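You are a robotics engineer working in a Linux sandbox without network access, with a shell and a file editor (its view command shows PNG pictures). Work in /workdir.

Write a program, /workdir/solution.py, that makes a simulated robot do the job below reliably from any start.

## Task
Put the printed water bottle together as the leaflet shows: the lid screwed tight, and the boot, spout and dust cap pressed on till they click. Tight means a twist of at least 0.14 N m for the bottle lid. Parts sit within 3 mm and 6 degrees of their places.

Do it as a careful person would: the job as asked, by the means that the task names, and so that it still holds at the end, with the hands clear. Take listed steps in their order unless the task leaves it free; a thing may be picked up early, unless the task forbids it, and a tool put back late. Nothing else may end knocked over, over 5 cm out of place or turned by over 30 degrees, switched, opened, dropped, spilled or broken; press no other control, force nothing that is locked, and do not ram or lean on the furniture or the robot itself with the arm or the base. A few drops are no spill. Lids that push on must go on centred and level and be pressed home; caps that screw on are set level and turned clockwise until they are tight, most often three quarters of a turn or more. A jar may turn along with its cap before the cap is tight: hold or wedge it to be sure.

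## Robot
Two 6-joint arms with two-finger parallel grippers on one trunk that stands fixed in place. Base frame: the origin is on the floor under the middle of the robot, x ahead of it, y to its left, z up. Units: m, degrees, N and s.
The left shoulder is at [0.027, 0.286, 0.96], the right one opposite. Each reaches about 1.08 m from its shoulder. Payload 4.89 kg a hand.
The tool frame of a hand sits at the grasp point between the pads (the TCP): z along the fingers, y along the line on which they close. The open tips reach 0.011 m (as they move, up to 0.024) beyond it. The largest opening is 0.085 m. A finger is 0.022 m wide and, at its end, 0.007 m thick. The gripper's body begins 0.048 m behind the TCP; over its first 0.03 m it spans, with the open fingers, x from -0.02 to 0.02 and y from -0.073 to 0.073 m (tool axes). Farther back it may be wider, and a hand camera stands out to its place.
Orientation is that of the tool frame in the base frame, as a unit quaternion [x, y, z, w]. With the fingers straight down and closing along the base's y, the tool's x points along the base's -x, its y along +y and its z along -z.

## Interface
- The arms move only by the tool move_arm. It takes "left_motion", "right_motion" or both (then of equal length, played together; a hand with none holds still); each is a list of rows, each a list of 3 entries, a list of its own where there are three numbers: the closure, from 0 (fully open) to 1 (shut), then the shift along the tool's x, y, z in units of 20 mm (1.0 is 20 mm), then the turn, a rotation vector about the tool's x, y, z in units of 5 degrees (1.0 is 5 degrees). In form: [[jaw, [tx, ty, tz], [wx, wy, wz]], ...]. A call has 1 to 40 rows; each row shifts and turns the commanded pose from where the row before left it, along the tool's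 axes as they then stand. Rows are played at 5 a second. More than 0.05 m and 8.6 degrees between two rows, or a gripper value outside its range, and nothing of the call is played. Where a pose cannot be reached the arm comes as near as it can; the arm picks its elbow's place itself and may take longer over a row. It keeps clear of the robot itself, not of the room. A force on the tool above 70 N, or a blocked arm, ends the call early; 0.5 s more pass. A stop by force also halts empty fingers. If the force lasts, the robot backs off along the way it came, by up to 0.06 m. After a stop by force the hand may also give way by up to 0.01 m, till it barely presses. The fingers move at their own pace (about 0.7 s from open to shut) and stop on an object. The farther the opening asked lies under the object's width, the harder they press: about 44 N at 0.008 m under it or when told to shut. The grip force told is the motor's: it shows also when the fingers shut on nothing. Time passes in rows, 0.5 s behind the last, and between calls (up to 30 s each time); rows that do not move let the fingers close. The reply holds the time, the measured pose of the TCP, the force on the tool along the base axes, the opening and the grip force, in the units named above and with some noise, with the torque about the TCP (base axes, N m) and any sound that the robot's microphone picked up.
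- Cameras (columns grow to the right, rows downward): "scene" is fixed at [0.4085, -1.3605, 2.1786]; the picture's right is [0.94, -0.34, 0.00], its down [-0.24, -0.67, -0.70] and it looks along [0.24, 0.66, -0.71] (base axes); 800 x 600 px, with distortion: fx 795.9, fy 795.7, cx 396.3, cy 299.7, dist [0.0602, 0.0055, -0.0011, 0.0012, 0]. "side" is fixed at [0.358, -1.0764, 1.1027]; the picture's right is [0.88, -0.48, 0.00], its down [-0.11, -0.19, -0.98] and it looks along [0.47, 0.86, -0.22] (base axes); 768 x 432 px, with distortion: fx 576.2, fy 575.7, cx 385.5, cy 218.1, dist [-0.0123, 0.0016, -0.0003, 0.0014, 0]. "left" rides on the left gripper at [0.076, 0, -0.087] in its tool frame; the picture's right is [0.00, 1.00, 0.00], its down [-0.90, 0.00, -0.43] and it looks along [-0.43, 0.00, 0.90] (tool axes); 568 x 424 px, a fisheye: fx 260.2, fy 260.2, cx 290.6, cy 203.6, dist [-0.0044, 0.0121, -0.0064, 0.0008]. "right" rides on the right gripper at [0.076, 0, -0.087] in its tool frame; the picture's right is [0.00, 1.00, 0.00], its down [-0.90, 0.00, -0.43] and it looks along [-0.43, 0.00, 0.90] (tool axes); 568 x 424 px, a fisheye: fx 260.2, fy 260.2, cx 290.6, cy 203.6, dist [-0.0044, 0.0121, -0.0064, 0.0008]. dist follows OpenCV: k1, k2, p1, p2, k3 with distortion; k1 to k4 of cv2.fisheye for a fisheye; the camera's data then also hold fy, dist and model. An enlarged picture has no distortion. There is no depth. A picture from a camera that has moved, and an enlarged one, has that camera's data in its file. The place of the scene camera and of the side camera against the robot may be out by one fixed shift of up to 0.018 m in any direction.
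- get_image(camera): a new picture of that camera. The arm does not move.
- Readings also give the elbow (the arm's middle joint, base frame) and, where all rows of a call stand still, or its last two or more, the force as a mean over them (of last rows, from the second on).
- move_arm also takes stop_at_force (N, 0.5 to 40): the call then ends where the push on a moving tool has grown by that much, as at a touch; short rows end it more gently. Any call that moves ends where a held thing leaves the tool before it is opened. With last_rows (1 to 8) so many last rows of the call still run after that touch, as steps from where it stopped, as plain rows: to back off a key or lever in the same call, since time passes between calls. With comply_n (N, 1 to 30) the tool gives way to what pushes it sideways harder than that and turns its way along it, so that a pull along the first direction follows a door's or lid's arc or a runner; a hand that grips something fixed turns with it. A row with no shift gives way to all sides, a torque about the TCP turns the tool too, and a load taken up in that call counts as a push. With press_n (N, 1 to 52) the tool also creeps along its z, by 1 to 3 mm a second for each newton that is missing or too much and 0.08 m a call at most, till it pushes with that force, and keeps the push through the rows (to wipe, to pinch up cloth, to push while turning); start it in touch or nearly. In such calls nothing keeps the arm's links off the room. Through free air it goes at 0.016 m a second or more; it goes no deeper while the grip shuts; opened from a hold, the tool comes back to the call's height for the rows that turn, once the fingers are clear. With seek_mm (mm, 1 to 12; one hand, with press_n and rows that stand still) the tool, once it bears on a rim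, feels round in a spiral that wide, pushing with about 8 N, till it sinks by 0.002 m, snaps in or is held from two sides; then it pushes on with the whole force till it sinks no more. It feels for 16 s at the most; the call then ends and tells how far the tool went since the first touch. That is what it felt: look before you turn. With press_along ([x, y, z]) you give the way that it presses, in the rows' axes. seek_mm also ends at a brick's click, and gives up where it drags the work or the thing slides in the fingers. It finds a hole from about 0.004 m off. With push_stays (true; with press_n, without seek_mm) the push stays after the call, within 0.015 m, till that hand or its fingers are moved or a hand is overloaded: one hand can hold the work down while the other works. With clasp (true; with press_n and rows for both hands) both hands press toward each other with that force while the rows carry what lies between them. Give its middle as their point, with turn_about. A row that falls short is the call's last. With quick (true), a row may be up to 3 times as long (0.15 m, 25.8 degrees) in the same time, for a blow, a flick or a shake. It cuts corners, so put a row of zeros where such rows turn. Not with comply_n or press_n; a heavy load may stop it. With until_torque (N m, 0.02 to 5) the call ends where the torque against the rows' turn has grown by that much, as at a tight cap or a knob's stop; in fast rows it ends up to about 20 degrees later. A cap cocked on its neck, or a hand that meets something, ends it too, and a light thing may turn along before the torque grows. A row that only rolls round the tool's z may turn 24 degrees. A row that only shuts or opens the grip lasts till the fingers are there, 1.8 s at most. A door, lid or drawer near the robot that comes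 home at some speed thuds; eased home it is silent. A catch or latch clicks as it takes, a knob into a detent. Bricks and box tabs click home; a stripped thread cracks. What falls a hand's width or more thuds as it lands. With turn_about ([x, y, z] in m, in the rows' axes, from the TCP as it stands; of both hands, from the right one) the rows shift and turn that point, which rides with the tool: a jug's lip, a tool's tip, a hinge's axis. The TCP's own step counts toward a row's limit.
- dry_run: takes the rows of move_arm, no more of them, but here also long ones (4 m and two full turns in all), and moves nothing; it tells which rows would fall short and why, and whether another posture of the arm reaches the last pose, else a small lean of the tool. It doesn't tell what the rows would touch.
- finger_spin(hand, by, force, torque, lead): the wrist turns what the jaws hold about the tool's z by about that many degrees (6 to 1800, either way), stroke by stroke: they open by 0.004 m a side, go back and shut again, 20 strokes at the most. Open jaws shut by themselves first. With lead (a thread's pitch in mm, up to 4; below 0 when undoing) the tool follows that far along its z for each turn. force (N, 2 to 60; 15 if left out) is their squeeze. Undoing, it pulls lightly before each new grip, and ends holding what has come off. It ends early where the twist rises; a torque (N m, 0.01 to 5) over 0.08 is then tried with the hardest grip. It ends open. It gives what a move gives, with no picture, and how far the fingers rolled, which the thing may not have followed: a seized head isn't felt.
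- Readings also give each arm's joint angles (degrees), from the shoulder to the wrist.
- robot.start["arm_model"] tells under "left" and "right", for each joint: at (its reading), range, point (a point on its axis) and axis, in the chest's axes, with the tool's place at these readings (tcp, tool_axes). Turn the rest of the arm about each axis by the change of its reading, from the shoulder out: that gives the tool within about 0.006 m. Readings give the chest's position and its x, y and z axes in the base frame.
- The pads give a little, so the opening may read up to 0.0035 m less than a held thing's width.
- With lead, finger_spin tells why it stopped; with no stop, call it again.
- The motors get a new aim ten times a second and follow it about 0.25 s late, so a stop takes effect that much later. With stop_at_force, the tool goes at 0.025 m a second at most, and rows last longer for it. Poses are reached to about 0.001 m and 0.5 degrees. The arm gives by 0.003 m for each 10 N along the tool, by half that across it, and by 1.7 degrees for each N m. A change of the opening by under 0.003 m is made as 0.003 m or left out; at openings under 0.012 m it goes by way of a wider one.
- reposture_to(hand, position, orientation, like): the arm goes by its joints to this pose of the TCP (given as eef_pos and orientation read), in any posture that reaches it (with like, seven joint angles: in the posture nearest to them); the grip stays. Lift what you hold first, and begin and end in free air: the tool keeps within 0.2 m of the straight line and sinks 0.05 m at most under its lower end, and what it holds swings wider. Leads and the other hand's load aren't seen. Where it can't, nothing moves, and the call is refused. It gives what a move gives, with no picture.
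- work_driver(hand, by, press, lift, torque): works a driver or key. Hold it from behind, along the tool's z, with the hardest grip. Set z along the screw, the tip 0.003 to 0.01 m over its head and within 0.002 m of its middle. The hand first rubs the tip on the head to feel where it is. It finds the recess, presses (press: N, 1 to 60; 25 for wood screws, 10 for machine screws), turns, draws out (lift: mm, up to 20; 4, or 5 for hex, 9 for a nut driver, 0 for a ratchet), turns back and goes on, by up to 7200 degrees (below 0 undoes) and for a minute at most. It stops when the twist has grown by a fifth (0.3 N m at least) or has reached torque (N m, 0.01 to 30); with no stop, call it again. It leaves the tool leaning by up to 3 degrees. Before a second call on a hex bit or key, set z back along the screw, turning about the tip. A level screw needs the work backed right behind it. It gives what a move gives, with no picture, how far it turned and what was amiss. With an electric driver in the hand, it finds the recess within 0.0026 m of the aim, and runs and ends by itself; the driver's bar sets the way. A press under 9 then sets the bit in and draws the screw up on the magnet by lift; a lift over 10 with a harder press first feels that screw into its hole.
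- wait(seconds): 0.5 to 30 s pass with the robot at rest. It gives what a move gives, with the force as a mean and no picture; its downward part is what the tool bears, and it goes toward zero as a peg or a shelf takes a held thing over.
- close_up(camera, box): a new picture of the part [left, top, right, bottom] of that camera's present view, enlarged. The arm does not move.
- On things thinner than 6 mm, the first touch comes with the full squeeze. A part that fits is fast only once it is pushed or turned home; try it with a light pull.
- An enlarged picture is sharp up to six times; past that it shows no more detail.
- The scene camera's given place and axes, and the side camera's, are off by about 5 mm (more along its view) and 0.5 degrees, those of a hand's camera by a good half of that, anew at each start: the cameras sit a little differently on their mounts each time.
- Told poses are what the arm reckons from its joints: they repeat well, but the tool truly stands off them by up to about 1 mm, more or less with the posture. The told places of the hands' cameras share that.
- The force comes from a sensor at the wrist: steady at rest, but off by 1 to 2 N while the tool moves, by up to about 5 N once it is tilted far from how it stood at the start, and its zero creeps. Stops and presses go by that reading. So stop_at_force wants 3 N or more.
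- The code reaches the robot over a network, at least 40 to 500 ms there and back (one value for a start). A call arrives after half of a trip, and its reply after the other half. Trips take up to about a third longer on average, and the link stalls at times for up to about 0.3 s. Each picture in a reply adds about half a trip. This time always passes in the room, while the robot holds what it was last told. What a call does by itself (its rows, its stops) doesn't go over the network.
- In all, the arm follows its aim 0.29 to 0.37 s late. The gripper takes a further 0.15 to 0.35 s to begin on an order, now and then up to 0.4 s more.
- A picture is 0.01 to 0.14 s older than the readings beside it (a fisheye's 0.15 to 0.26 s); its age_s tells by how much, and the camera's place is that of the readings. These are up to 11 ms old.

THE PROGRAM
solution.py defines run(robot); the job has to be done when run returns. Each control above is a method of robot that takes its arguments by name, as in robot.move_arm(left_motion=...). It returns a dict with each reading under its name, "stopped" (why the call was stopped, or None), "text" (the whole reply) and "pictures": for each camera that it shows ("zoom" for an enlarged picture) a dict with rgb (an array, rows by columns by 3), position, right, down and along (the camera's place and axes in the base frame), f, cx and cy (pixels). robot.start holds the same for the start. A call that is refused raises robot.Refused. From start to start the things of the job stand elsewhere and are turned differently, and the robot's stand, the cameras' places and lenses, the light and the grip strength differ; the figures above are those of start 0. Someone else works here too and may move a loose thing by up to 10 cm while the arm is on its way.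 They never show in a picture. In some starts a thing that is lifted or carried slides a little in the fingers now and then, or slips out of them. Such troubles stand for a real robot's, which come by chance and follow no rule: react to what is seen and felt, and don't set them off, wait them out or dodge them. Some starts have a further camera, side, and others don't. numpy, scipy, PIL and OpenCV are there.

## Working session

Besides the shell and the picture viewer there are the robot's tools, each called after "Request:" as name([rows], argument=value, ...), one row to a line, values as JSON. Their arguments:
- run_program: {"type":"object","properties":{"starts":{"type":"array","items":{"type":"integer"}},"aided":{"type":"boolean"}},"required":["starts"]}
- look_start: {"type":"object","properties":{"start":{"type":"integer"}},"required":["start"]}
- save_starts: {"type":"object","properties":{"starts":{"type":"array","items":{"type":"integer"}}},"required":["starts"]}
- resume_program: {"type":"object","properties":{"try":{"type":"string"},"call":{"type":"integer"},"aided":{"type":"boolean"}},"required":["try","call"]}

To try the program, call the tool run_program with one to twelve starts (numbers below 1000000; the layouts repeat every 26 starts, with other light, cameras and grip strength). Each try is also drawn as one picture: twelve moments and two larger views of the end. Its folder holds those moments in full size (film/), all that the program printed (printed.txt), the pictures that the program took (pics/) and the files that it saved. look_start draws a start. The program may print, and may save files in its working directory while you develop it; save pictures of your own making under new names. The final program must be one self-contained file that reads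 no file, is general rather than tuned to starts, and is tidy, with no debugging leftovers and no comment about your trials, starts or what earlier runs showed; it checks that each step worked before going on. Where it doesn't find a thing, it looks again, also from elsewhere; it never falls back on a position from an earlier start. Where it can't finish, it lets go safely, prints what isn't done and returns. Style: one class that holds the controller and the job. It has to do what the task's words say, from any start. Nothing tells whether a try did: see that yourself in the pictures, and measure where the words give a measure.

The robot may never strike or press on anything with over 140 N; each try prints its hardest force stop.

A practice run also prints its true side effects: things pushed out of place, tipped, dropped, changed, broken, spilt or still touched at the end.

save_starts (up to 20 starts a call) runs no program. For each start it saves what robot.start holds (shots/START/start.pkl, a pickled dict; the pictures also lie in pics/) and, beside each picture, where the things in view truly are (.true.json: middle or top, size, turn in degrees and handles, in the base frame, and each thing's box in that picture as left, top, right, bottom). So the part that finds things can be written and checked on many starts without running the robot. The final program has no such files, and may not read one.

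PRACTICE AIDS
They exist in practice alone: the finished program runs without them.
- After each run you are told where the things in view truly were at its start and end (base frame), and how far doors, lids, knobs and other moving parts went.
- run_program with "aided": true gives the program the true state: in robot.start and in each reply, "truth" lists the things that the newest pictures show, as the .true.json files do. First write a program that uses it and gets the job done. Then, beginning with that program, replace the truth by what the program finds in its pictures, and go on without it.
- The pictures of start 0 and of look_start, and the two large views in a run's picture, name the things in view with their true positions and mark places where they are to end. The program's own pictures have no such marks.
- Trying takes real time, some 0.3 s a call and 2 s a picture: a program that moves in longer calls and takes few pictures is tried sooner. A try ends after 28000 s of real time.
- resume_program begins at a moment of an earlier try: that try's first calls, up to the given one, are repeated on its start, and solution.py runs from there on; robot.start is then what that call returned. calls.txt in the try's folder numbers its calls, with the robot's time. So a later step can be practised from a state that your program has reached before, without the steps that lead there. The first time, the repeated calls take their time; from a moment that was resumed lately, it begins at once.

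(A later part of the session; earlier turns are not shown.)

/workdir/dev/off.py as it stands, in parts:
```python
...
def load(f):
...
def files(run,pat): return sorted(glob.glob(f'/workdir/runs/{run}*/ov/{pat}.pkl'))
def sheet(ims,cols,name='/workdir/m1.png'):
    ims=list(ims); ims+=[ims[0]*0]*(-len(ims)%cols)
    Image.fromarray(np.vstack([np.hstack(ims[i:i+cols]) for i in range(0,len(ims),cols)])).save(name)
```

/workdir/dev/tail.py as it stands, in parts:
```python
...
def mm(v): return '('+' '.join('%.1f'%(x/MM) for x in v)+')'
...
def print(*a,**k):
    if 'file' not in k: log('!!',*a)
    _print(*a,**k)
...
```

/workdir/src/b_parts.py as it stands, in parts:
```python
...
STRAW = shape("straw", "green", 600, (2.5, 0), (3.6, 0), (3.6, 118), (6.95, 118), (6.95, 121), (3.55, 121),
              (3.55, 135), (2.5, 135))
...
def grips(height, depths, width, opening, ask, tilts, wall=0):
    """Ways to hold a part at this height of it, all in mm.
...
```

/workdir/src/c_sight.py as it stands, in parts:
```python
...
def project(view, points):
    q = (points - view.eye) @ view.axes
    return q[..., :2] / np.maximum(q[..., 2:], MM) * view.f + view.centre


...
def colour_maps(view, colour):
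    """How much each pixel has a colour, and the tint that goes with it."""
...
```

```bash
cd /workdir; sed -n 381,720p src/e_job.py
```

```text
        if pose.part is BOOT:
            return [self.foot]
        return self.free_spots(pose.part, (2 * pose.middle + self.foot) / 3, [self.arm])

    def is_final(self, part, grip):
        """Whether a part that is held so can go straight to its seat."""
        return part is STRAW or (part is not BOOT and grip.tilt == 0)

    def plan_grip(self, pose):
        """The best grip on a part, and the direction in which the fingers close on it."""
        part, things, spots = pose.part, self.things(but=pose.part), self.put_spots(pose)
        level = np.cross(UP, pose.axis) if angle(pose.axis, UP) > 1 else AHEAD
        sides = heading(np.arange(0, 360, 15)) @ frame(pose.axis, level).T
        if part is LOOP:
            sides = sides[np.abs(sides @ eye_heading(pose, pose.views)) < 0.45]
        best = (np.inf, None, None)
        for grip in sorted(part.grips, key=lambda grip: (abs(grip.tilt), grip.rank)):
            final = self.is_final(part, grip)
            fixed = 3 * (not final) + abs(grip.tilt) / 90 + 0.5 * grip.rank
            body, options = np.vstack([hand_points(grip.opening), hand_points(grip.width)]), []
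            for side in sides if fixed < best[0] else ():
                place, axes = tool_pose(grip, pose.base, pose.axis, side)
                tilt = angle(axes[:, 2], -UP)
                if tilt > 70 or (body @ axes[2]).min() + place[2] < lowest(pose) + 0.5 * MM:
                    continue
                way = [inverse(self.arm, place + shift, axes)
                       for shift in (STILL, -axes[:, 2] * 0.025, -axes[:, 2] * STAND_OFF, UP * STAND_OFF)]
                if any(joints is None for joints in way):
                    continue
                above, beside = np.min([self.gaps(joints, body, things) for joints in way[:3]], 0)
                if above > 0 and beside > 0:
                    wrist = abs(way[0][5])
                    cost = fixed + 4 * ramp(beside, 0.015, 0) ** 2 + (tilt / 60) ** 2 + 2 * abs(side[2])
                    cost += 0.4 * wrist / np.pi + ramp(wrist, 2.7, 3) + self.doubt * self.random.random()
                    options.append((cost, side))
            if options:
                cost, side = min(options, key=lambda option: option[0])
                if not final and cost < best[0]:
                    cost += (self.plan_put(part, grip, grip.opening, spots) or [np.inf])[0]
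                best = min(best, (cost, grip, side), key=lambda option: option[0])
        if best[1] is None:
            raise RuntimeError(f"there is no room for the fingers at the {part.name}")
        return best[1:]

    def grasp(self, pose):
        part = pose.part
        if angle(pose.axis, UP) < 2.5 and part is not STRAW:
            pose = changed(pose, axis=UP, base=pose.middle - UP * part.height / 2)
        grip, side = self.plan_grip(pose)
        place, axes = tool_pose(grip, pose.base, pose.axis, side)
        self.arm.opening = grip.opening
        self.travel(place - axes[:, 2] * STAND_OFF, axes)
        view = self.snap(pose.middle, max(part.radius, part.height / 2) + 0.012)
        again = fit(part, pose.base, pose.axis, [view], (4, 3, 2, 1.5), give=(2 * MM, 2 * MM, 0.3 * MM, 0.5))
        if again.share < 0.4 * pose.share:
            raise RuntimeError(f"the {part.name} has been moved")
        if self.arm.calibrated:
            place = place + again.middle - pose.middle
        self.line(place, axes, step=0.005, stop_at_force=4)
        if length(self.pose()[0] - place) > 3 * MM:
            self.back_off()
            raise RuntimeError(f"the fingers met something at the {part.name}")
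        self.set_jaws(grip.ask)
        if not max(grip.ask + 1.2 * MM, grip.width - 5 * MM) < self.reading("width") < grip.width + 4 * MM:
            self.set_jaws(grip.opening)
            self.back_off()
            raise RuntimeError(f"the fingers missed the {part.name}")
        self.held, self.grip, self.guesses[part.name] = pose_of(part, grip.base, grip.axis), grip, []

    def lift(self):
        """Lifts the held part straight out of what it rests in or on."""
        place, axes = self.pose()
        self.line(place + UP * (STAND_OFF if self.held.part is STRAW else 0.03), axes, step=0.012, rest=1)

    def let_go(self, guess):
        """Opens the fingers and draws them away; the part is then expected at the guess."""
        self.held, self.guesses[guess.part.name] = None, [guess]
        self.set_jaws(self.grip.opening)
        self.back_off()

    def put_down(self):
        part = self.held.part
        if part is not BOOT:                    # which goes out of round in the fingers
            self.measure_held()
        place, axes = self.pose()
        pose = from_tool(self.held, place, axes)
        spots = self.put_spots(pose)
        as_it_is = place + spots[0] - flat(pose.middle) - UP * lowest(pose), axes
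        plan = self.plan_put(part, self.held, self.grip.opening, spots)
        place, axes = plan[1] if plan else self.within_reach(*as_it_is)
        if not self.travel(place + UP * 0.025, axes, may_land=True):
            self.line(place - UP * 0.012, axes, step=0.004, stop_at_force=4)
        pose = from_tool(self.held, *self.pose())
        self.let_go(pose if angle(pose.axis, UP) > 60 else pose_of(part, flat(pose.base) + UP * lowest(pose)))

    # ------------------------------------------------------------ putting together

    def on_stack(self, pose):
        return self.foot is not None and length(flat(pose.middle - self.foot)) < 0.012

    def clicks_due(self):
        """How many more clicks must be heard for all parts up to the present one to be home."""
        return sum(part in CLICKING for part in PARTS[:len(self.mounted) + 1]) - self.clicks

    def over_seat(self, pose):
        """How far a part stands above the height at which it belongs."""
        return pose.middle[2] - self.table - pose.part.seat - pose.part.height / 2

    def is_guided(self, pose):
        """Whether a part sits so deep in or on the stack that it shows where that stands."""
        part = pose.part
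        if angle(pose.axis, UP) > 12 or part is BOOT:
            return False
        if part is BOTTLE:
            return self.clicks_due() <= 0
        return -6 * MM < self.over_seat(pose) < min(part.entered, part.rim - MM) - part.seat

    def is_home(self, pose):
        part, over = pose.part, self.over_seat(pose)
        if part is BOOT:
            return length(flat(pose.base - self.foot)) < 0.03 and angle(pose.axis, UP) < 8
        if not self.on_stack(pose) or over < -6 * MM or angle(pose.axis, UP) > 12:
            return False
        if part in CLICKING:
            return over < (5 * MM if self.clicks_due() <= 0 else 2 * MM if self.forced else -1)
        return over < 2.5 * MM and (self.tight or part is not LID)

    def aim(self):
        """Measures the held part and, looking past it, its seat. Gives the direction in which the fingers close."""
        part, views = self.held.part, []
        top = max(thing.part.seat + thing.part.height for thing in self.stack())
        hover, home = self.foot + UP * (top + (0.025 if part is BOTTLE else 0.016)), self.homeward(self.foot)
        for offset in (0, 60, -60, 120, -120, 180):
            sides = heading(home + offset - 90 + np.array([-30, 30]))
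            if all(inverse(self.arm, *tool_pose(self.held, hover, UP, side)) is not None for side in sides):
                break
        for side in sorted(sides, key=lambda side: -side @ self.pose()[1][:, 1]):
            aside = 0.04 * (side if self.grip.tilt else np.cross(side, UP))
            self.travel(*self.within_reach(*tool_pose(self.held, hover + aside, UP, side)))
            views.append(self.snap(self.foot + UP * part.rim, 0.042))
        self.measure_held()
        for view in views:
            view.things.append(from_tool(self.held, view.place, view.tool))
        guide = fit(part.on, self.foot + UP * part.on.seat, UP, views, (8, 6, 4, 2.5, 1.5, 1, 1), 1.5 * MM,
                    give=(0.01, 0.01, 0.5 * MM, 0.05))
        if guide.share < 0.45:
            raise RuntimeError(f"the {part.on.name} isn't where it was")
        self.foot = flat(guide.base) + UP * self.table
        self.line(*tool_pose(self.held, flat(self.foot) + UP * hover[2], UP, side), step=0.015)
        return side

    def lower(self, side):
        """Lowers the held part, and where it meets the rim tries a little aside. Tells whether it found its way in."""
        part, hover = self.held.part, self.pose()
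        above, axes = tool_pose(self.held, self.foot + UP * (part.rim + 4 * MM), UP, side)
        for along, across in PECKS:
            place = above + np.cross(side, UP) * along + side * across
            if not self.line(place, axes, step=0.004, rest=1, stop_at_force=4):
                self.settle(place, axes)
            self.feel(flat(self.pose()[0]) + UP * (place[2] - part.rim + part.seat - 7 * MM), axes)
            if from_tool(self.held, *self.pose()).base[2] - self.table < part.entered:
                return True
            self.line(place, axes)
        self.line(*hover)
        return False

    def press(self, squarely):
        """Pushes straight down, ever harder, till the click. A part that is pushed squarely cannot slide away."""
        along = (-UP @ self.pose()[1]).tolist()
        for force in PUSHES:
            if self.clicks_due() > 0:
                self.play([], rest=7, press_n=force, press_along=along)
        self.play([], rest=4, press_n=2, press_along=along)
        self.forced = squarely

    def seat(self):
        """Sets the held part onto the stack, and presses it on if it is one that clicks."""
        part = self.held.part
        if not any(self.lower(self.aim()) for _ in range(3)):
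            raise RuntimeError(f"the {part.name} doesn't go in")
        if part in CLICKING:
            self.press(squarely=part is BOTTLE)
        self.let_go(pose_of(part, self.foot + UP * (part.entered - 2 * MM if part is LID else part.seat)))

    def push_home(self, pose):
        """Presses with the shut fingers on the top of a part that sits on the stack."""
        self.arm.opening = 0
        place = pose.base + pose.axis * pose.part.height + UP * tip_reach(0)
        axes = down(self.homeward(place))
        self.travel(place + UP * 0.02, axes)
        if self.line(place - UP * 0.006, axes, step=0.002, stop_at_force=4):
            self.press(squarely=True)
        self.back_off()

    def centre(self, pose):
        """Centres a ring that hangs on the neck between the fingers, so that it drops."""
        width = 2 * pose.part.radius + MM
        place = flat(self.foot) + UP * (max(lowest(pose), self.table + pose.part.seat + 2 * MM) + tip_reach(width))
        self.arm.opening = 0.075
        for offset in (-45, 45):
            axes = down(self.homeward(place) + offset)
            self.travel(place + UP * 0.03, axes)
            self.line(place, axes, step=0.004, stop_at_force=4)
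            self.set_jaws(width)
            self.set_jaws(0.075)
        self.back_off()

    def hold_bottle(self):
        """Takes the bottle by its body from the front, with the camera below, out of the other hand's way."""
        toward, dip = -heading(self.homeward(self.foot)), np.radians(20)
        place, axes = self.foot + UP * 0.086 - toward * 0.012, frame(toward * np.cos(dip) - UP * np.sin(dip), -UP)
        self.arm.opening = WIDE
        self.travel(place - toward * 0.075, axes)
        self.line(place, axes, step=0.005, stop_at_force=5)
        self.set_jaws(2 * BOTTLE.radius - 0.01)
        if abs(self.reading("width") - 2 * BOTTLE.radius) > 5 * MM:
            raise RuntimeError("the fingers missed the bottle")

    def release_bottle(self):
        self.set_jaws(WIDE)
        place, axes = self.pose()
        self.line(place - unit(flat(axes[:, 2])) * 0.075, axes, step=0.015)

    def spin_lid(self, pose):
        """Turns the lid tight. One that went tight above its seat is cocked, and is undone instead."""
        self.grasp(pose)
        way, self.held, self.guesses[LID.name] = -1 if self.tight else 1, None, [pose]
        for _ in range(1 if self.tight else 3):
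            self.state = self.call("finger_spin", hand=self.arm.name, by=900 * way, force=30, torque=TWIST,
                                   lead=PITCH / MM * way)
            self.tight = way > 0 and "rose to the torque" in str(self.state["stopped"])
            if self.tight:
                break
        self.let_go(pose_of(LID, self.foot + UP * LID.seat))

    def screw(self, pose):
        """One hand holds the bottle while the other turns the lid."""
        turner, holder = self.arm, self.other_arm()
        self.use(holder)
        try:
            self.hold_bottle()
            self.arm = turner
            self.spin_lid(pose)
        finally:
            self.use(holder)
            self.release_bottle()

    def work_on(self, pose):
        """Takes a part one step nearer to its seat."""
        part = pose.part
        on_rim = part is not BOOT and self.on_stack(pose) and part.seat + self.over_seat(pose) < part.rim + 6 * MM
        started = on_rim and angle(pose.axis, UP) < 8 and part.seat + self.over_seat(pose) < part.entered + MM
        if on_rim and part in (LOOP, RING) and (started or part is RING):
            self.centre(pose)
        elif started and part is LID:
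            self.screw(pose)
        elif started and part is BOTTLE and not self.forced:
            self.grasp(pose)
            self.press(squarely=True)
            self.let_go(pose)
        elif started and part in CLICKING and (not self.forced or self.clicks_due() <= 0):
            self.push_home(pose)
        else:
            self.grasp(pose)
            self.lift()
            if self.is_final(part, self.grip):
                self.seat()
            else:
                self.put_down()

    def check_stack(self):
        """Makes sure of where the stack stands. A boot that was moved away is brought back."""
        part = [part for part in self.mounted if part in (BOOT, BOTTLE, LID)][-1]
        pose = self.look_about(pose_of(part, self.foot + UP * part.seat))
        if part is BOOT and not (pose and self.is_home(pose)):
            self.mounted, self.guesses[BOOT.name] = [], [pose] if pose else []
        elif pose and angle(pose.axis, UP) < 8:
            self.foot = flat(pose.middle) + UP * self.table

    def advance(self):
        """Does the next step of the job."""
        part = PARTS[len(self.mounted)]
        if self.foot is None:
            self.survey(PARTS)
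            self.choose_work_spot()
        elif self.mounted and not all(arm.calibrated for arm in self.arms):
            self.use(self.other_arm() if self.arm.calibrated else self.arm)
            self.calibrate()
            if self.other_arm().calibrated:
                self.survey(PARTS[1:])
        else:
            pose = self.locate(part)
            if self.is_guided(pose) or (part is BOOT and self.is_home(pose)):
                self.foot = flat(pose.middle) + UP * self.table
            if self.is_home(pose):
                self.clicks += self.clicks_due() if part in CLICKING else 0
                self.mounted, self.guesses[part.name] = self.mounted + [part], []
                self.doubt, self.forced = 0, False
            else:
                self.work_on(pose)

    def assemble(self):
        steps, unsure = dict.fromkeys(range(len(PARTS)), 0), False
        while len(self.mounted) < len(PARTS):
            steps[len(self.mounted)] += 1
            if steps[len(self.mounted)] > 24:
                raise LookupError(f"the {PARTS[len(self.mounted)].name} doesn't get to its place")
            try:
                if self.held:
                    self.put_down()
                if unsure and self.mounted:
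                    self.check_stack()
                unsure = False
                self.advance()
            except RuntimeError as trouble:
                print(f"{trouble}; trying again")
                self.doubt, unsure = self.doubt + 0.5, True

    def run(self):
        self.use(self.other_arm())
        self.use(self.other_arm())
        try:
            self.assemble()
            print("The bottle is put together.")
        except LookupError as trouble:
            print(f"Not done: {', '.join(part.name for part in PARTS if part not in self.mounted)}; {trouble}.")
        try:
            if self.held:
                self.put_down()
            self.park()
        except RuntimeError as trouble:
            print(f"The arm stays where it is: {trouble}.")


def run(robot):
    Assembler(robot).run()
```

```bash
cd /workdir; cat dev/tail.py dev/lg.sh dev/ov.py dev/off.py dev/rep.py
```

```text
# ================= development only
import time, pickle, os, traceback
np.set_printoptions(suppress=True,linewidth=200,precision=4)
NAMES=dict(zip(['boot','bottle','carry loop','sealing ring','lid','straw','spout','dust cap'],['bottle boot','printed bottle','carry loop','sealing ring','bottle lid','drinking straw','drinking spout','dust cap']))
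LOG=open('log.txt','w'); T0=time.time(); TRUTH={}; N=[0]
def log(*a):
    print('%4d c%d'%(time.time()-T0,N[0]),*a,file=LOG); LOG.flush()
def mm(v): return '('+' '.join('%.1f'%(x/MM) for x in v)+')'
def overlay(view,poses,size=284):
    im=view.image; k=size/max(im.shape[:2])
    im=cv2.resize(np.clip(im*np.where(view.open,1.1,.7)[...,None],0,255).astype(np.uint8),None,fx=k,fy=k,interpolation=cv2.INTER_AREA)
    for q in poses:
        e=match(q.part,q.base,q.axis,view,1.2*MM,3*MM)
        for p,r,c,o in zip(project(view,e.points),e.rim,e.clear,e.off):
            ok=c>.4 and abs(o)<.6*MM
            cv2.circle(im,tuple(int(x) for x in ((p+.5)*k-.5)*8),8,((0,255,0) if r else (255,255,0)) if ok else (255,0,0),-1,cv2.LINE_AA,3)
    out=np.zeros((size,size,3),np.uint8); out[:im.shape[0],:im.shape[1]]=im[:size,:size]
    return out
def keep(tag,views,pose):
    os.makedirs('ov',exist_ok=True)
    name='ov/%03d_%s_%s'%(N[0],tag,pose.part.name.split()[-1])
    cv2.imwrite(name+'.jpg',np.hstack([overlay(v,[pose]) for v in views])[...,::-1])
    slim=[{k:([(t.part.name,t.base,t.axis) for t in x] if k=='things' else x) for k,x in vars(v).items() if k not in('image','logs','maps','open')} for v in views]
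    pickle.dump(dict(views=slim,part=pose.part.name,base=pose.base,axis=pose.axis,truth=TRUTH.get(NAMES[pose.part.name])),open(name+'.pkl','wb'))
def err(pose):
    t=TRUTH.get(NAMES[pose.part.name])
    if not t: return ''
    c=np.array(t['centre'])-(heading(t['yaw'])*.0135 if pose.part is LOOP else 0)
    return 'err%s tilt %.1f/%d'%(mm(pose.middle-c),angle(pose.axis,UP),t['tilt'])
class Spy:
    def __init__(s,r): s.r=r; s.start=r.start; s.Refused=r.Refused
    def __getattr__(s,n):
        def call(**k):
            N[0]+=1; r=getattr(s.r,n)(**k)
            for t in r.get('truth') or []: TRUTH[t['name']]=t
            if n=='move_arm':
                o={a:b for a,b in k.items() if 'motion' not in a and a!='press_along'}; h='left' if 'left_motion' in k else 'right'
                if 'press_n' in o or r['stopped'] or r.get('heard'):
                    log('   .',o.get('press_n',''),mm(r[h+'_eef_pos']),'F',r[h+'_contact_force'],'w %.1f'%(r[h+'_width']/MM),(r['stopped'] or '')[:75],r.get('heard') or '')
            elif n=='finger_spin':
                h=k['hand']; log('   spin',k['by'],mm(r[h+'_eef_pos']),'w %.1f'%(r[h+'_width']/MM),r['stopped'],r.get('heard'),'|',r['text'][-200:].replace('\n',' / '))
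            elif r.get('heard'): log('   heard',r['heard'])
            return r
        return call
_fit=fit; FITS=[]
def fit(part,base,axis,views,*a,**k):
    p=_fit(part,base,axis,views,*a,**k); p.used=list(views); FITS.append(p); del FITS[:-12]; return p
_print=print
def print(*a,**k):
    if 'file' not in k: log('!!',*a)
    _print(*a,**k)
ALL={p.name:p for p in (*PARTS,BLOCK,MOUTH)}; NAMES[MOUTH.name]='printed bottle'
class Pk(pickle.Pickler):
    def persistent_id(s,o): return o.name if any(o is p for p in ALL.values()) else None
class Un(pickle.Unpickler):
    def persistent_load(s,n): return ALL[n]
def slim(p): return Rec(**{k:v for k,v in vars(p).items() if k not in('views','used')})
class Dev(Assembler):
    def advance(s):
        d={k:v for k,v in vars(s).items() if k not in('robot','state','held')}; d['guesses']={k:[slim(p) for p in v] for k,v in s.guesses.items()}; d['N']=N[0]
        os.makedirs('state',exist_ok=True); Pk(open('state/%03d.pkl'%N[0],'wb')).dump(d)
        log('==',PARTS[len(s.mounted)].name,'clicks',s.clicks); super().advance()
    def snap(s,t,r):
        v=super().snap(t,r); v.call=N[0]; v.white=s.arm.white; v.width=float(s.reading('width')); return v
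    def survey(s,parts):
        super().survey(parts)
        log('survey',*['%s %s;'%(p.name.split()[-1],'/'.join('%.2f'%q.share for q in s.guesses[p.name])) for p in parts])
        cv2.imwrite('map%03d.png'%N[0],(s.seen*100+s.boards*150).astype(np.uint8))
    def look(s,g):
        p=super().look(g); q=p or FITS[-1]; keep('look',[corrected(v,q.fix) for v in q.used],q)
        log('look',g.part.name,s.arm.name,'OK' if p else 'NONE',len(q.used),mm(q.middle),'share %.2f'%q.share,err(q),'vs seat '+mm(q.base-s.foot-UP*q.part.seat) if s.on_stack(q) else ''); return p
    def calibrate(s):
        try: super().calibrate()
        finally:
            q=FITS[-1]; keep('calib',[corrected(v,q.fix) for v in q.used],q); log('calib',s.arm.name,mm(q.fix[:3]),np.degrees(q.fix[3:]).round(2),mm(q.base),'share %.2f'%q.share,err(q))
    def plan_grip(s,pose):
        t=time.time(); g,side=super().plan_grip(pose); pl,ax=tool_pose(g,pose.base,pose.axis,side); j=inverse(s.arm,pl,ax)
        log('grip tilt',g.tilt,'rank',g.rank,'tool %.0f'%angle(ax[:,2],-UP),'q6 %.0f'%np.degrees(j[5]),'gaps',mm(s.gaps(j,hand_points(g.opening),s.things(but=pose.part)))); return g,side
    def measure_held(s):
        was=s.held; super().measure_held(); q=s.held if s.held is not was else FITS[-1]; keep('held',q.used,q)
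        log('held share %.2f'%q.share,'off grip',mm(q.base-s.grip.base),'%.1f deg'%angle(q.axis,s.grip.axis),'w %.1f'%(s.reading('width')/MM),err(from_tool(q,*s.pose())))
    def grasp(s,pose):
        n=FITS[-1]
        try: super().grasp(pose)
        finally:
            a=FITS[-1]
            if a is not n: keep('stand',a.used,a); log('stand-off share %.2f'%a.share,err(a),'w %.1f'%(s.reading('width')/MM))
    def aim(s):
        was=s.foot
        try: return super().aim()
        finally:
            q=FITS[-1]
            if s.held and q.part is s.held.part.on: keep('aim',q.used,q); log('aim share %.2f'%q.share,'moved',mm(s.foot-was),err(q))
    def lower(s,side):
        r=super().lower(side); log('lower',r,mm(from_tool(s.held,*s.pose()).base-s.foot)); return r
    def put_down(s):
        log('put_down'); super().put_down()
    def hold_bottle(s):
        try: super().hold_bottle()
        finally: log('hold',s.arm.name,mm(s.pose()[0]-s.foot),'w %.1f'%(s.reading('width')/MM),s.reading('contact_force'))
RESUME=None
def run(robot):
    if RESUME:
        import io,base64,zlib
        d=Dev.__new__(Dev); vars(d).update(Un(io.BytesIO(zlib.decompress(base64.b64decode(RESUME)))).load())
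        d.robot,d.state,d.held=Spy(robot),robot.start,None; N[0]=d.N
        d.state=robot.wait(seconds=.5); N[0]+=1
        d.run=lambda:(d.assemble(),d.park(),print('done'))
    else: d=Dev(Spy(robot))
    try: d.run()
    except Exception: print(traceback.format_exc()[-900:])
    log('end clock',d.state['clock'])
#!/bin/bash
# lg.sh run [from] [to] [width]
cat /workdir/runs/$1*/log.txt | sed 's/stopped in row \([0-9]*\) (.* hand): the force on the tool changed[^A-Z]*/STOP /; s/^ *[0-9]* c/c/' | awk -v a=${2:-0} -v b=${3:-99999} '{n=substr($1,2)+0; if(n>=a&&n<=b)print}' | cut -c1-${4:-170}
import sys,glob,cv2,numpy as np
# ov.py run cols pattern... : tiles of overlays
run=glob.glob(f'/workdir/runs/{sys.argv[1]}*')[0]; cols=int(sys.argv[2]); tiles=[]
for pat in sys.argv[3:]:
    for f in sorted(glob.glob(f'{run}/ov/{pat}*.jpg')):
        im=cv2.imread(f); h=im.shape[0]
        for k in range(im.shape[1]//h):
            t=im[:,k*h:(k+1)*h].copy(); cv2.putText(t,f.split('/')[-1][:-4],(3,12),0,.4,(0,0,255),1,cv2.LINE_AA); tiles.append(t)
tiles+=[tiles[0]*0]*(-len(tiles)%cols)
cv2.imwrite('/workdir/m1.png',np.vstack([np.hstack(tiles[i:i+cols]) for i in range(0,len(tiles),cols)]))
import numpy as np, pickle, glob, time, os, sys
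from PIL import Image
np.set_printoptions(suppress=True,linewidth=200,precision=3)
for f in sorted(glob.glob('/workdir/src/[a-e]_*.py')): exec(compile(open(f).read(),f,'exec'))
_t=open('/workdir/dev/tail.py').read(); exec(_t[_t.index('def mm('):_t.index('def keep(')])
BY={p.name:p for p in (*PARTS,BLOCK,MOUTH)}
import json
@lru_cache(None)
def shots(run): return [(f[:-4]+'png',json.load(open(f))) for f in sorted(glob.glob(run+'/pics/*_zoom.json'))]
def picture(run,v,tool):
    if hasattr(v,'nth'): return shots(run)[v.nth][0]
    eye=v.place+v.tool@v.eye if tool else v.eye; ax=v.tool@v.axes if tool else v.axes
    return min(shots(run),key=lambda s:length(np.array(s[1]['position'])-eye)+length(np.array(s[1]['along'])-ax[:,2])+abs(s[1]['f']-v.f))[0]
def load(f):
    d=pickle.load(open(f,'rb')); run=f.split('/ov/')[0]; V=[]
    for v in d['views']:
        v=Rec(**v); rgb=np.array(Image.open(picture(run,v,'_held_' in f)).convert('RGB'))
        v.image=cv2.GaussianBlur(rgb.astype(np.float32),(0,0),.9); v.logs=np.log(v.image/v.white+.04); v.maps={}
        v.things=[pose_of(BY[n],b,a) for n,b,a in v.things]
        mask=np.pad(np.ones(np.subtract(rgb.shape[:2],12),np.uint8),6); tool='_held_' in f
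        for pts in hand_boxes(round(v.width/MM))[:7]:
            cv2.fillConvexPoly(mask,cv2.convexHull(np.clip(project(v,pts if tool else v.place+pts@v.tool.T),-9999,9999).astype(np.int32)),0)
        v.open=mask>0; V.append(v)
    p=pose_of(BY[d['part']],d['base'],d['axis']); t=d['truth']
    p.true=t and np.array(t['centre'])-(heading(t['yaw'])*.0135 if p.part is LOOP else 0); p.tilt=t and t['tilt']
    return p,V
def files(run,pat): return sorted(glob.glob(f'/workdir/runs/{run}*/ov/{pat}.pkl'))
def sheet(ims,cols,name='/workdir/m1.png'):
    ims=list(ims); ims+=[ims[0]*0]*(-len(ims)%cols)
    Image.fromarray(np.vstack([np.hstack(ims[i:i+cols]) for i in range(0,len(ims),cols)])).save(name)
import re
def method(s,name,new):
    """replace a method of the class by new text"""
    a=s.index('    def %s('%name); m=re.search(r'\n\n(    def |    # ---|\ndef )',s[a:]); b=a+m.start()
    return s[:a]+new.strip('\n')+s[b:]
def sub(s,old,new):
    assert s.count(old)==1,(s.count(old),old); return s.replace(old,new)
```

```bash
cd /workdir; ls runs | tail; dev/lg.sh 033_start11 0 9999 150 | grep -v "F \[.*STOP\|==\|stand-off"
```

```text
029_start26
030_start26
031_start11
031_start26
031_start3
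032_start26
032_start3
033_start0
033_start11
033_start26
c17 survey boot 0.73; bottle 0.81/0.35; loop 0.59; ring 0.87/0.20; lid 0.76; straw 0.48/0.20; spout 0.96; cap 0.77/0.52;
c22 look boot left OK 2 (869.4 5.9 752.5) share 0.99 err(1.4 -0.1 2.5) tilt 0.2/0 
c31 look boot left OK 2 (869.1 5.8 752.7) share 0.98 err(1.1 -0.2 2.7) tilt 0.3/0 
c31 grip tilt 0 rank 0 tool 0 q6 2 gaps (11.2 69.0)
c37 put_down
c46 look boot left OK 2 (748.6 -2.1 752.7) share 0.97 err(0.6 -0.1 2.7) tilt 0.3/0 vs seat (0.6 -0.0 2.9)
c62 calib left (-1.7 -2.4 3.2) [ 0.17 -0.21 -0.24] (748.7 -2.2 739.9) share 0.92 err(0.7 -0.2 -0.2) tilt 0.0/0
c79 calib right (-1.8 1.8 3.0) [-0.17 -0.14 -0.15] (747.7 -1.6 739.9) share 0.99 err(-0.3 0.4 -0.2) tilt 0.0/0
c94 survey bottle 0.81/0.18; loop 0.54; ring 0.77/0.30; lid 0.76; straw 0.69; spout 0.93; cap 0.87/0.76;
c98 look bottle left OK 2 (843.7 312.6 776.0) share 0.82 err(0.7 -0.4 0.0) tilt 90.0/90 
c98 grip tilt 45 rank 2 tool 47 q6 42 gaps (17.3 15.0)
c104 put_down
c105 held share 0.42 off grip (-2.2 0.2 -0.1) 1.3 deg w 56.0 err(1.9 1.3 1.0) tilt 90.9/90
c114 look bottle left OK 2 (747.1 191.9 801.2) share 0.82 err(1.1 -0.1 -0.8) tilt 0.2/0 
c114 grip tilt 0 rank 0 tool 0 q6 -7 gaps (105.8 81.0)
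c126 held share 0.95 off grip (0.5 0.2 -0.4) 0.5 deg w 44.0 err(1.5 0.0 -1.1) tilt 0.4/0
c127 aim share 0.98 moved (1.0 -0.6 -0.0) err(0.8 -0.2 -0.4) tilt 0.0/0
c133 lower True (-0.1 0.5 4.6)
c134    . 14 (748.2 -3.0 867.9) F [-0.1, 0.1, 12.7] w 44.0  
c135    . 26 (748.0 -3.1 866.5) F [-2.4, 1.5, 24.8] w 43.5  snap
c136    . 2 (747.5 -2.3 866.6) F [1.4, -0.5, 2.3] w 43.5  
c142 look bottle left OK 2 (748.6 -2.1 805.2) share 0.75 err(0.6 -0.1 -0.8) tilt 0.4/0 vs seat (-0.5 0.4 -0.6)
c146 look carry loop left OK 2 (883.7 231.3 758.9) share 0.88 err(1.5 -0.9 -1.1) tilt 1.2/0 
c146 grip tilt 0 rank 0 tool 0 q6 -56 gaps (11.9 43.1)
c159 held share 0.79 off grip (-0.1 -0.2 -0.3) 0.4 deg w 56.8 err(1.1 -0.3 -0.4) tilt 0.2/0
c160 aim share 0.97 moved (0.0 -0.4 0.0) err(0.6 -0.6 -0.9) tilt 0.0/0
c162 lower True (0.1 0.3 103.5)
c168 look carry loop left OK 2 (748.8 -2.7 847.6) share 0.76 err(1.5 -0.4 -0.4) tilt 0.9/0 vs seat (0.2 -0.2 -0.4)
c172 look sealing ring left OK 2 (847.0 404.7 758.9) share 0.99 err(1.0 -0.3 0.9) tilt 2.0/0 
c172 grip tilt 0 rank 0 tool 0 q6 -7 gaps (9.7 20.0)
c185 held share 0.91 off grip (-0.3 0.4 0.2) 0.7 deg w 6.0 err(0.9 -0.3 -0.4) tilt 0.6/0
c186 aim share 0.97 moved (-0.1 0.4 0.0) err(0.7 -0.3 -1.5) tilt 0.0/0
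c191 lower True (-0.5 -0.2 126.4)
c197 look sealing ring left OK 2 (748.2 -3.1 854.8) share 0.72 err(1.2 -0.1 -0.2) tilt 0.9/0 vs seat (-0.5 -0.7 0.3)
c202 look lid right OK 2 (841.8 -173.6 757.9) share 0.82 err(-0.2 0.4 -0.1) tilt 9.9/10 
c202 grip tilt 0 rank 2 tool 10 q6 77 gaps (10.6 1.5)
c215 held share 0.65 off grip (-1.2 -0.3 1.1) 0.9 deg w 55.3 err(0.8 0.6 -0.8) tilt 1.1/1
c216 aim share 0.94 moved (-0.0 1.4 0.0) err(0.2 0.2 -0.7) tilt 0.0/0
c222 lower True (0.1 0.7 125.0)
c228 look lid right OK 2 (747.5 -2.1 878.8) share 0.70 err(-0.5 -0.1 -0.2) tilt 0.4/0 vs seat (-0.8 -0.3 8.3)
c233 hold left (-10.0 6.4 85.8) w 56.0 [ 1.4  1.  -0.2]
c233 grip tilt 0 rank 2 tool 0 q6 7 gaps (138.1 10.4)
c239    spin 900 (745.9 1.9 889.5) w 68.5 the twist at the wrist rose to the torque asked for None | st position: [0.0, -0.0001, 0.9598] / chest axes:
c248 look lid left OK 2 (743.6 1.6 870.2) share 0.74 err(0.6 -0.4 -0.8) tilt 0.2/0 vs seat (-3.9 3.8 -0.3)
c253 look straw right OK 2 (893.9 -277.0 814.2) share 0.89 err(0.9 1.0 -0.8) tilt 0.2/0 
c253 grip tilt 0 rank 0 tool 0 q6 1 gaps (121.0 68.8)
c265 held share 0.93 off grip (0.4 -0.2 1.1) 0.1 deg w 7.3 err(1.0 1.0 -0.9) tilt 0.3/1
c266 aim share 0.91 moved (-0.8 0.6 0.0) err(-0.1 0.3 -0.7) tilt 0.0/0
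c273 lower True (0.5 -0.1 25.0)
c279 look straw right OK 2 (743.1 2.0 832.4) share 0.74 err(0.1 0.0 -1.6) tilt 0.2/0 vs seat (0.4 -0.0 -1.0)
c283 look spout right OK 2 (877.4 -372.7 762.8) share 0.96 err(0.4 0.3 -0.2) tilt 0.3/0 
c283 grip tilt 0 rank 0 tool 0 q6 -6 gaps (3.3 20.7)
c295 held share 0.89 off grip (0.2 -0.2 -0.4) 0.0 deg w 27.2 err(0.6 0.9 -0.2) tilt 0.2/0
c296 aim share 0.92 moved (-0.3 -0.1 0.0) err(-0.2 -0.1 -0.8) tilt 0.0/0
c299 lower True (0.1 0.3 138.0)
c300    . 14 (743.0 2.8 903.7) F [-0.3, 0.1, 14.9] w 27.2  
c301    . 26 (743.0 2.7 902.7) F [-3.3, 0.2, 26.2] w 27.2  snap
c302    . 2 (742.9 2.6 902.7) F [-0.2, 0.7, 2.9] w 27.2  
c308 look spout right OK 2 (743.1 2.2 892.4) share 0.95 err(0.1 0.2 -0.6) tilt 0.3/0 vs seat (0.2 0.3 -0.1)
c312 look dust cap right NONE 2 (839.1 -156.2 792.6) share 0.00 err(-47.9 290.8 25.6) tilt 2.6/16 
c318 look dust cap left NONE 2 (708.1 93.9 793.5) share 0.00 err(-178.9 540.9 26.5) tilt 116.4/16 
c323 look dust cap right NONE 2 (748.2 -42.7 824.5) share 0.10 err(-138.8 404.3 57.5) tilt 15.4/16 
c327 look dust cap right OK 2 (887.0 -446.7 767.5) share 0.79 err(-0.0 0.3 0.5) tilt 16.3/16 
c327 grip tilt 0 rank 0 tool 16 q6 73 gaps (14.6 74.8)
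c339 held share 0.81 off grip (-0.2 -0.3 1.0) 0.1 deg w 46.5 err(0.5 1.1 -1.0) tilt 0.3/0
c340 aim share 0.91 moved (-0.1 -0.4 0.0) err(-0.0 -0.2 -0.9) tilt 0.0/0
c346 lower True (-0.5 0.3 136.1)
c347    . 14 (742.7 2.3 902.1) F [-0.3, 0.5, 13.7] w 48.0  snap
c348    . 2 (742.0 2.0 902.3) F [1.3, 0.4, 1.1] w 48.0  
c356 look dust cap right OK 2 (742.1 1.8 894.7) share 0.86 err(0.1 -0.2 -0.3) tilt 0.6/0 vs seat (-1.1 0.0 0.0)
c356 !! The bottle is put together.
c357 end clock 851.6
```

```bash
cd /workdir; dev/lg.sh 033_start0 0 9999 150 | grep -v "F \[.*STOP\|==\|stand-off"
```

```text
c17 survey boot 0.74/0.42; bottle 0.82/0.27; loop 0.67; ring 0.88/0.34; lid 0.84; straw 0.58; spout 0.96; cap 0.90/0.61;
c21 look boot right OK 2 (859.9 -106.1 751.2) share 0.99 err(-0.1 -0.1 1.2) tilt 0.1/0 
c30 look boot right OK 2 (860.1 -106.2 751.0) share 0.99 err(0.1 -0.2 1.0) tilt 0.0/0 
c30 grip tilt 0 rank 0 tool 0 q6 -1 gaps (8.7 73.0)
c36 put_down
c45 look boot right OK 2 (748.1 -1.9 751.3) share 0.99 err(0.1 0.1 1.3) tilt 0.0/0 vs seat (0.1 0.1 0.5)
c61 calib right (-1.2 -1.5 0.5) [-0.04 -0.09 -0.37] (748.3 -2.1 740.8) share 0.99 err(0.3 -0.1 0.7) tilt 0.0/0
c78 calib left (-7.4 -0.2 7.0) [-0.08  0.05  0.23] (748.6 -2.2 740.8) share 0.90 err(0.6 -0.2 0.7) tilt 0.0/0
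c93 survey bottle 0.36/0.24; loop 0.67; ring 0.86/0.33; lid 0.68; straw 0.67; spout 0.84; cap 0.87;
c98 look bottle left OK 2 (874.7 208.7 806.0) share 0.47 err(-4.3 -1.3 -4.0) tilt 6.4/0 
c98 grip tilt 0 rank 0 tool 6 q6 10 gaps (100.2 77.1)
c111 held share 0.92 off grip (1.4 -0.1 -1.5) 7.7 deg w 44.1 err(0.9 -0.5 0.1) tilt 7.7/7
c112 aim share 0.97 moved (0.1 0.2 0.0) err(0.7 -0.1 1.0) tilt 0.0/0
c117 lower True (0.2 0.1 5.0)
c118    . 14 (741.6 10.9 867.1) F [-0.4, 0.5, 12.3] w 44.1  
c119    . 26 (742.2 10.6 866.1) F [-4.3, 0.4, 25.2] w 44.1  snap
c120    . 2 (741.7 10.9 866.3) F [2.2, -0.7, 2.8] w 44.1  
c126 look bottle left OK 2 (748.8 -2.1 805.6) share 0.71 err(0.8 -0.1 -0.4) tilt 0.5/0 vs seat (-0.4 0.1 -1.1)
c130 look carry loop left OK 2 (891.5 121.4 756.7) share 0.87 err(2.2 -1.0 -3.3) tilt 0.7/0 
c130 grip tilt 0 rank 0 tool 0 q6 -49 gaps (8.7 63.1)
c143 held share 0.77 off grip (0.9 -0.5 -2.6) 0.3 deg w 56.4 err(1.7 -0.4 0.2) tilt 0.5/1
c144 aim share 0.98 moved (0.4 0.1 0.0) err(1.2 -0.1 0.2) tilt 0.0/0
c150 lower True (-0.6 0.1 103.8)
c156 look carry loop left OK 2 (748.8 -2.1 848.0) share 0.77 err(1.4 -1.0 0.0) tilt 0.8/0 vs seat (-0.5 0.0 -0.8)
c160 look sealing ring left OK 2 (869.8 296.8 758.2) share 0.99 err(0.8 -0.2 0.2) tilt 0.6/0 
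c160 grip tilt 0 rank 0 tool 0 q6 1 gaps (8.1 18.4)
c166    .  (869.8 274.3 799.3) F [0.3, 0.0, -1.1] w 0.0 stopped in row 2 (left hand): the held thing left the tool; the commanded p 
c166 !! the sealing ring slipped out of the fingers; trying again
c170 look bottle left OK 2 (748.3 -2.4 805.8) share 0.71 err(0.3 -0.4 -0.2) tilt 0.5/0 vs seat (-1.0 -0.1 -0.9)
c174 look sealing ring left OK 2 (872.8 304.1 758.6) share 0.99 err(0.8 0.1 0.6) tilt 1.1/0 
c174 grip tilt 0 rank 0 tool 0 q6 -30 gaps (8.5 18.8)
c187 held share 0.96 off grip (-0.5 0.9 -0.1) 0.3 deg w 6.1 err(1.3 0.0 -0.0) tilt 0.5/0
c188 aim share 0.89 moved (0.9 0.4 0.0) err(1.2 0.0 0.6) tilt 0.0/0
c191 lower True (0.1 -0.1 125.7)
c197 look sealing ring left OK 2 (748.7 -2.2 855.4) share 0.67 err(0.7 -0.2 0.4) tilt 0.3/0 vs seat (-0.6 -0.2 -0.0)
c202 look lid right OK 2 (827.7 -263.2 758.3) share 0.79 err(0.7 -0.2 0.3) tilt 9.7/10 
c202 grip tilt 0 rank 0 tool 10 q6 55 gaps (10.5 45.6)
c215 held share 0.63 off grip (-0.0 -0.3 0.1) 0.1 deg w 55.3 err(-0.1 -0.2 0.2) tilt 0.4/0
c216 aim share 0.91 moved (-0.1 0.1 0.0) err(0.5 -0.1 0.1) tilt 0.0/0
c222 lower True (-0.1 -0.8 124.8)
c228 look lid right OK 2 (748.8 -3.4 879.0) share 0.69 err(0.8 -0.4 0.0) tilt 0.3/0 vs seat (0.3 -1.4 7.6)
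c233 hold left (-10.4 6.0 86.1) w 56.0 [ 1.   1.4 -2.1]
c233 grip tilt 0 rank 2 tool 0 q6 7 gaps (137.4 9.7)
c239    spin 900 (748.4 -2.5 888.0) w 69.2 the twist at the wrist rose to the torque asked for None |  1.239] / chest position: [0.0, 0.0, 0.9597] / c
c249 look lid left OK 2 (747.1 -2.6 871.1) share 0.73 err(1.1 -0.6 0.1) tilt 0.4/0 vs seat (-1.8 0.8 -0.4)
c254 look straw right OK 2 (873.8 -380.4 815.7) share 0.89 err(0.8 -0.4 0.7) tilt 0.1/0 
c254 grip tilt 0 rank 0 tool 0 q6 -7 gaps (121.6 79.0)
c266 held share 0.84 off grip (-14.0 0.1 0.3) 5.5 deg w 7.2 err(3.7 7.2 -0.6) tilt 5.4/0
c267 aim share 0.87 moved (-0.7 -0.1 0.0) err(0.4 -0.7 0.2) tilt 0.0/0
c305 lower False (-1.6 0.6 160.3)
c311 held share 0.77 off grip (-1.4 -0.4 0.7) 0.2 deg w 7.2 err(2.5 0.0 -1.0) tilt 5.3/7
c312 aim share 0.88 moved (-0.0 0.1 0.0) err(0.3 -0.6 0.3) tilt 0.0/0
c321 lower True (2.0 0.6 24.7)
c327 look straw right OK 2 (748.0 -1.6 832.9) share 0.82 err(1.0 0.4 -1.1) tilt 0.5/0 vs seat (2.2 1.4 -1.4)
c331 look spout right OK 2 (903.3 -298.3 764.9) share 0.97 err(0.3 -0.3 1.9) tilt 0.2/0 
c331 grip tilt 0 rank 0 tool 0 q6 -31 gaps (4.6 21.9)
c343 held share 0.93 off grip (-1.4 0.1 1.5) 0.5 deg w 26.8 err(0.2 0.6 -0.4) tilt 0.4/0
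c344 aim share 0.94 moved (-1.5 -0.8 0.0) err(0.5 -0.4 -0.1) tilt 0.0/0
c351 lower True (0.0 -0.0 137.7)
c352    . 14 (746.4 -3.1 906.2) F [-0.6, 0.3, 14.0] w 26.8  
c353    . 26 (746.0 -3.1 905.0) F [-4.2, -0.6, 26.3] w 26.4  snap
c354    . 2 (745.9 -3.5 905.1) F [0.3, 2.1, 2.4] w 26.4  
c360 look spout right OK 2 (746.7 -2.4 893.2) share 0.96 err(0.7 -0.4 0.2) tilt 0.1/0 vs seat (0.2 -0.0 -0.2)
c364 look dust cap right OK 2 (926.7 -537.3 766.6) share 0.83 err(-0.3 -0.3 0.6) tilt 11.6/11 
c364 grip tilt -15 rank 0 tool 3 q6 14 gaps (14.9 63.6)
c370 put_down
c371 held share 0.76 off grip (-2.4 -0.4 1.2) 4.2 deg w 45.6 err(1.1 -0.2 -0.2) tilt 7.8/12
c380 look dust cap right OK 2 (742.3 -366.4 762.8) share 0.65 err(0.3 -0.4 1.8) tilt 0.3/0 
c380 grip tilt 0 rank 0 tool 0 q6 -7 gaps (11.7 61.2)
c392 held share 0.84 off grip (-0.9 -0.3 2.3) 0.8 deg w 46.0 err(1.3 0.8 -0.9) tilt 0.8/0
c393 aim share 0.86 moved (0.2 -0.1 0.0) err(1.0 -0.5 0.5) tilt 0.0/0
c399 lower True (0.3 0.4 132.9)
c400    . 14 (747.0 -3.1 905.2) F [-1.3, 0.5, 13.2] w 47.7  
c401    . 26 (747.0 -3.1 904.7) F [-0.6, 0.8, 25.6] w 47.7  
c402    . 37 (746.9 -2.6 895.4) F [-6.7, -0.6, 37.2] w 47.1  snap
c403    . 2 (746.4 -3.1 895.5) F [0.7, 1.0, 2.8] w 47.1  
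c411 look dust cap right OK 2 (746.3 -3.4 895.5) share 0.89 err(0.3 -0.4 0.5) tilt 0.2/0 vs seat (-0.7 -0.9 -0.0)
c411 !! The bottle is put together.
c412 end clock 829.6
```

```bash
cd /workdir; python3 dev/ov.py 033_start0 4 266_held 311_held 098_look 371_held 392_held 130_look; cp m1.png tmp/a.png; python3 dev/ov.py 033_start26 4 254_held 354_held 375_held; python3 -c "
from PIL import Image
a=Image.open('/workdir/tmp/a.png');b=Image.open('/workdir/m1.png')
c=Image.new('RGB',(a.width,a.height+b.height));c.paste(a,(0,0));c.paste(b,(0,a.height));c.save('/workdir/m1.png')"
```

```text
(no output)
```

View /workdir/m1.png

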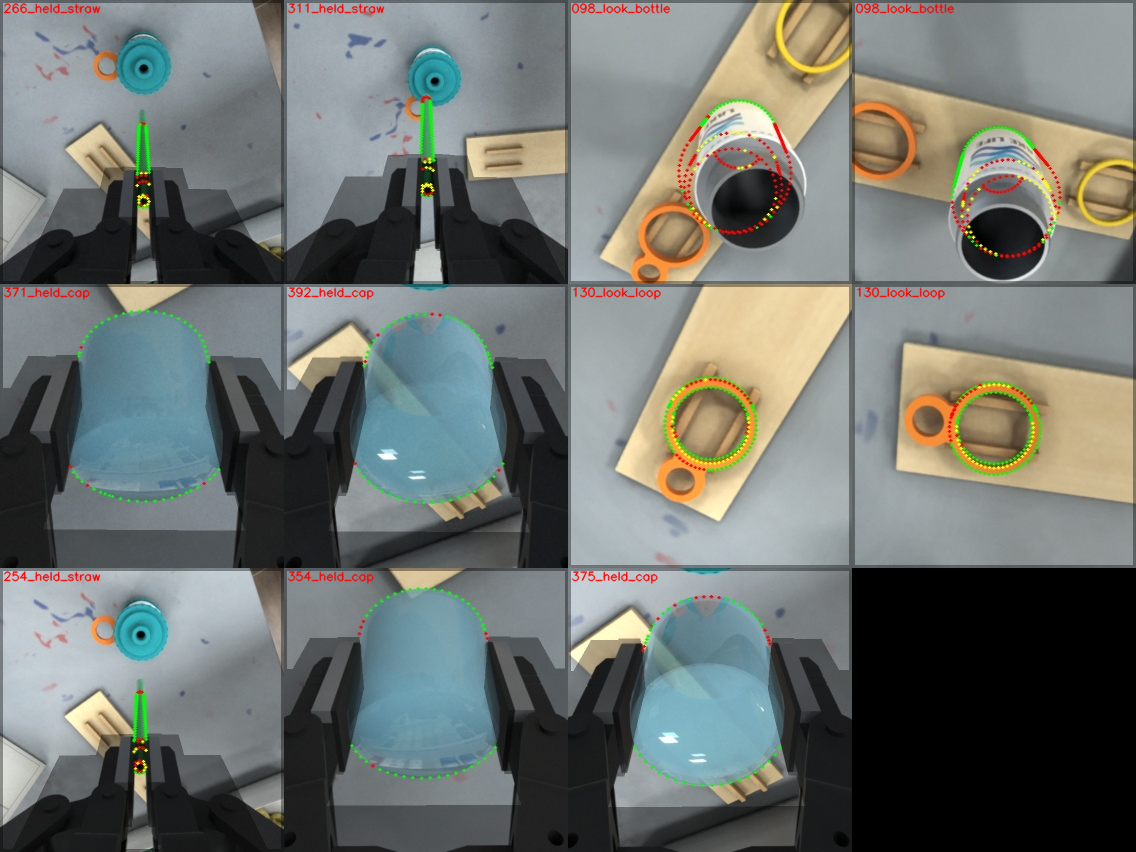

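```bash
cd /workdir; cat > dev/t2.py <<'E'
exec(open('/workdir/dev/off.py').read())
ims=[]
for f in files('03[23]','*_held_straw'):
    try: p,V=load(f)
    except Exception as e: print(f,e); continue
    v=V[0]; g=STRAW.grips[0]
    print(f[14:],v.image.shape,int(v.f),mm(p.base),p.axis,mm(g.base),p.tilt)
    c=project(v,p.base).astype(int)
    pad=np.pad(v.image,((80,80),(80,80),(0,0))); t=np.pad(colour_maps(v,'green')[...,1],80)
    crop=pad[c[1]:c[1]+160,c[0]+40:c[0]+120]; t=t[c[1]:c[1]+160,c[0]+40:c[0]+120]
    im=np.hstack([crop,np.repeat(np.clip(t*120+60,0,255)[...,None],3,2)]).astype(np.uint8)
    ims.append(cv2.resize(im,None,fx=1.75,fy=1.75))
sheet(ims,4)
E
python3 dev/t2.py
```

```text
032_start3/ov/249_held_straw.pkl (568, 568, 3) 518 (-10.2 -0.0 146.0) [ 0.08  -0.001 -0.997] (0.0 0.0 146.3) 0
032_start3/ov/296_held_straw.pkl (568, 568, 3) 528 (-3.3 -0.9 147.2) [ 0.016  0.002 -1.   ] (0.0 0.0 146.3) 6
032_start3/ov/345_held_straw.pkl (568, 568, 3) 528 (-12.3 -0.6 146.9) [ 0.08  -0.001 -0.997] (0.0 0.0 146.3) 3
032_start3/ov/389_held_straw.pkl (568, 568, 3) 533 (-9.8 -1.1 147.3) [ 0.064  0.005 -0.998] (0.0 0.0 146.3) 6
032_start3/ov/411_held_straw.pkl (568, 568, 3) 262 (67.6 0.0 44.5) [-0.957 -0.003 -0.291] (0.0 0.0 146.3) 0
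033_start0/ov/266_held_straw.pkl (568, 568, 3) 500 (-14.0 0.1 146.6) [ 0.096 -0.001 -0.995] (0.0 0.0 146.3) 0
033_start0/ov/311_held_straw.pkl (568, 568, 3) 514 (-1.4 -0.4 147.0) [ 0.002  0.002 -1.   ] (0.0 0.0 146.3) 7
033_start11/ov/265_held_straw.pkl (568, 568, 3) 500 (0.4 -0.2 147.5) [-0.002 -0.002 -1.   ] (0.0 0.0 146.3) 1
033_start26/ov/254_held_straw.pkl (568, 568, 3) 500 (-14.5 -0.0 146.5) [ 0.103  0.    -0.995] (0.0 0.0 146.3) 0
033_start26/ov/303_held_straw.pkl (568, 568, 3) 512 (0.1 -0.1 147.2) [-0.01   0.001 -1.   ] (0.0 0.0 146.3) 6
```

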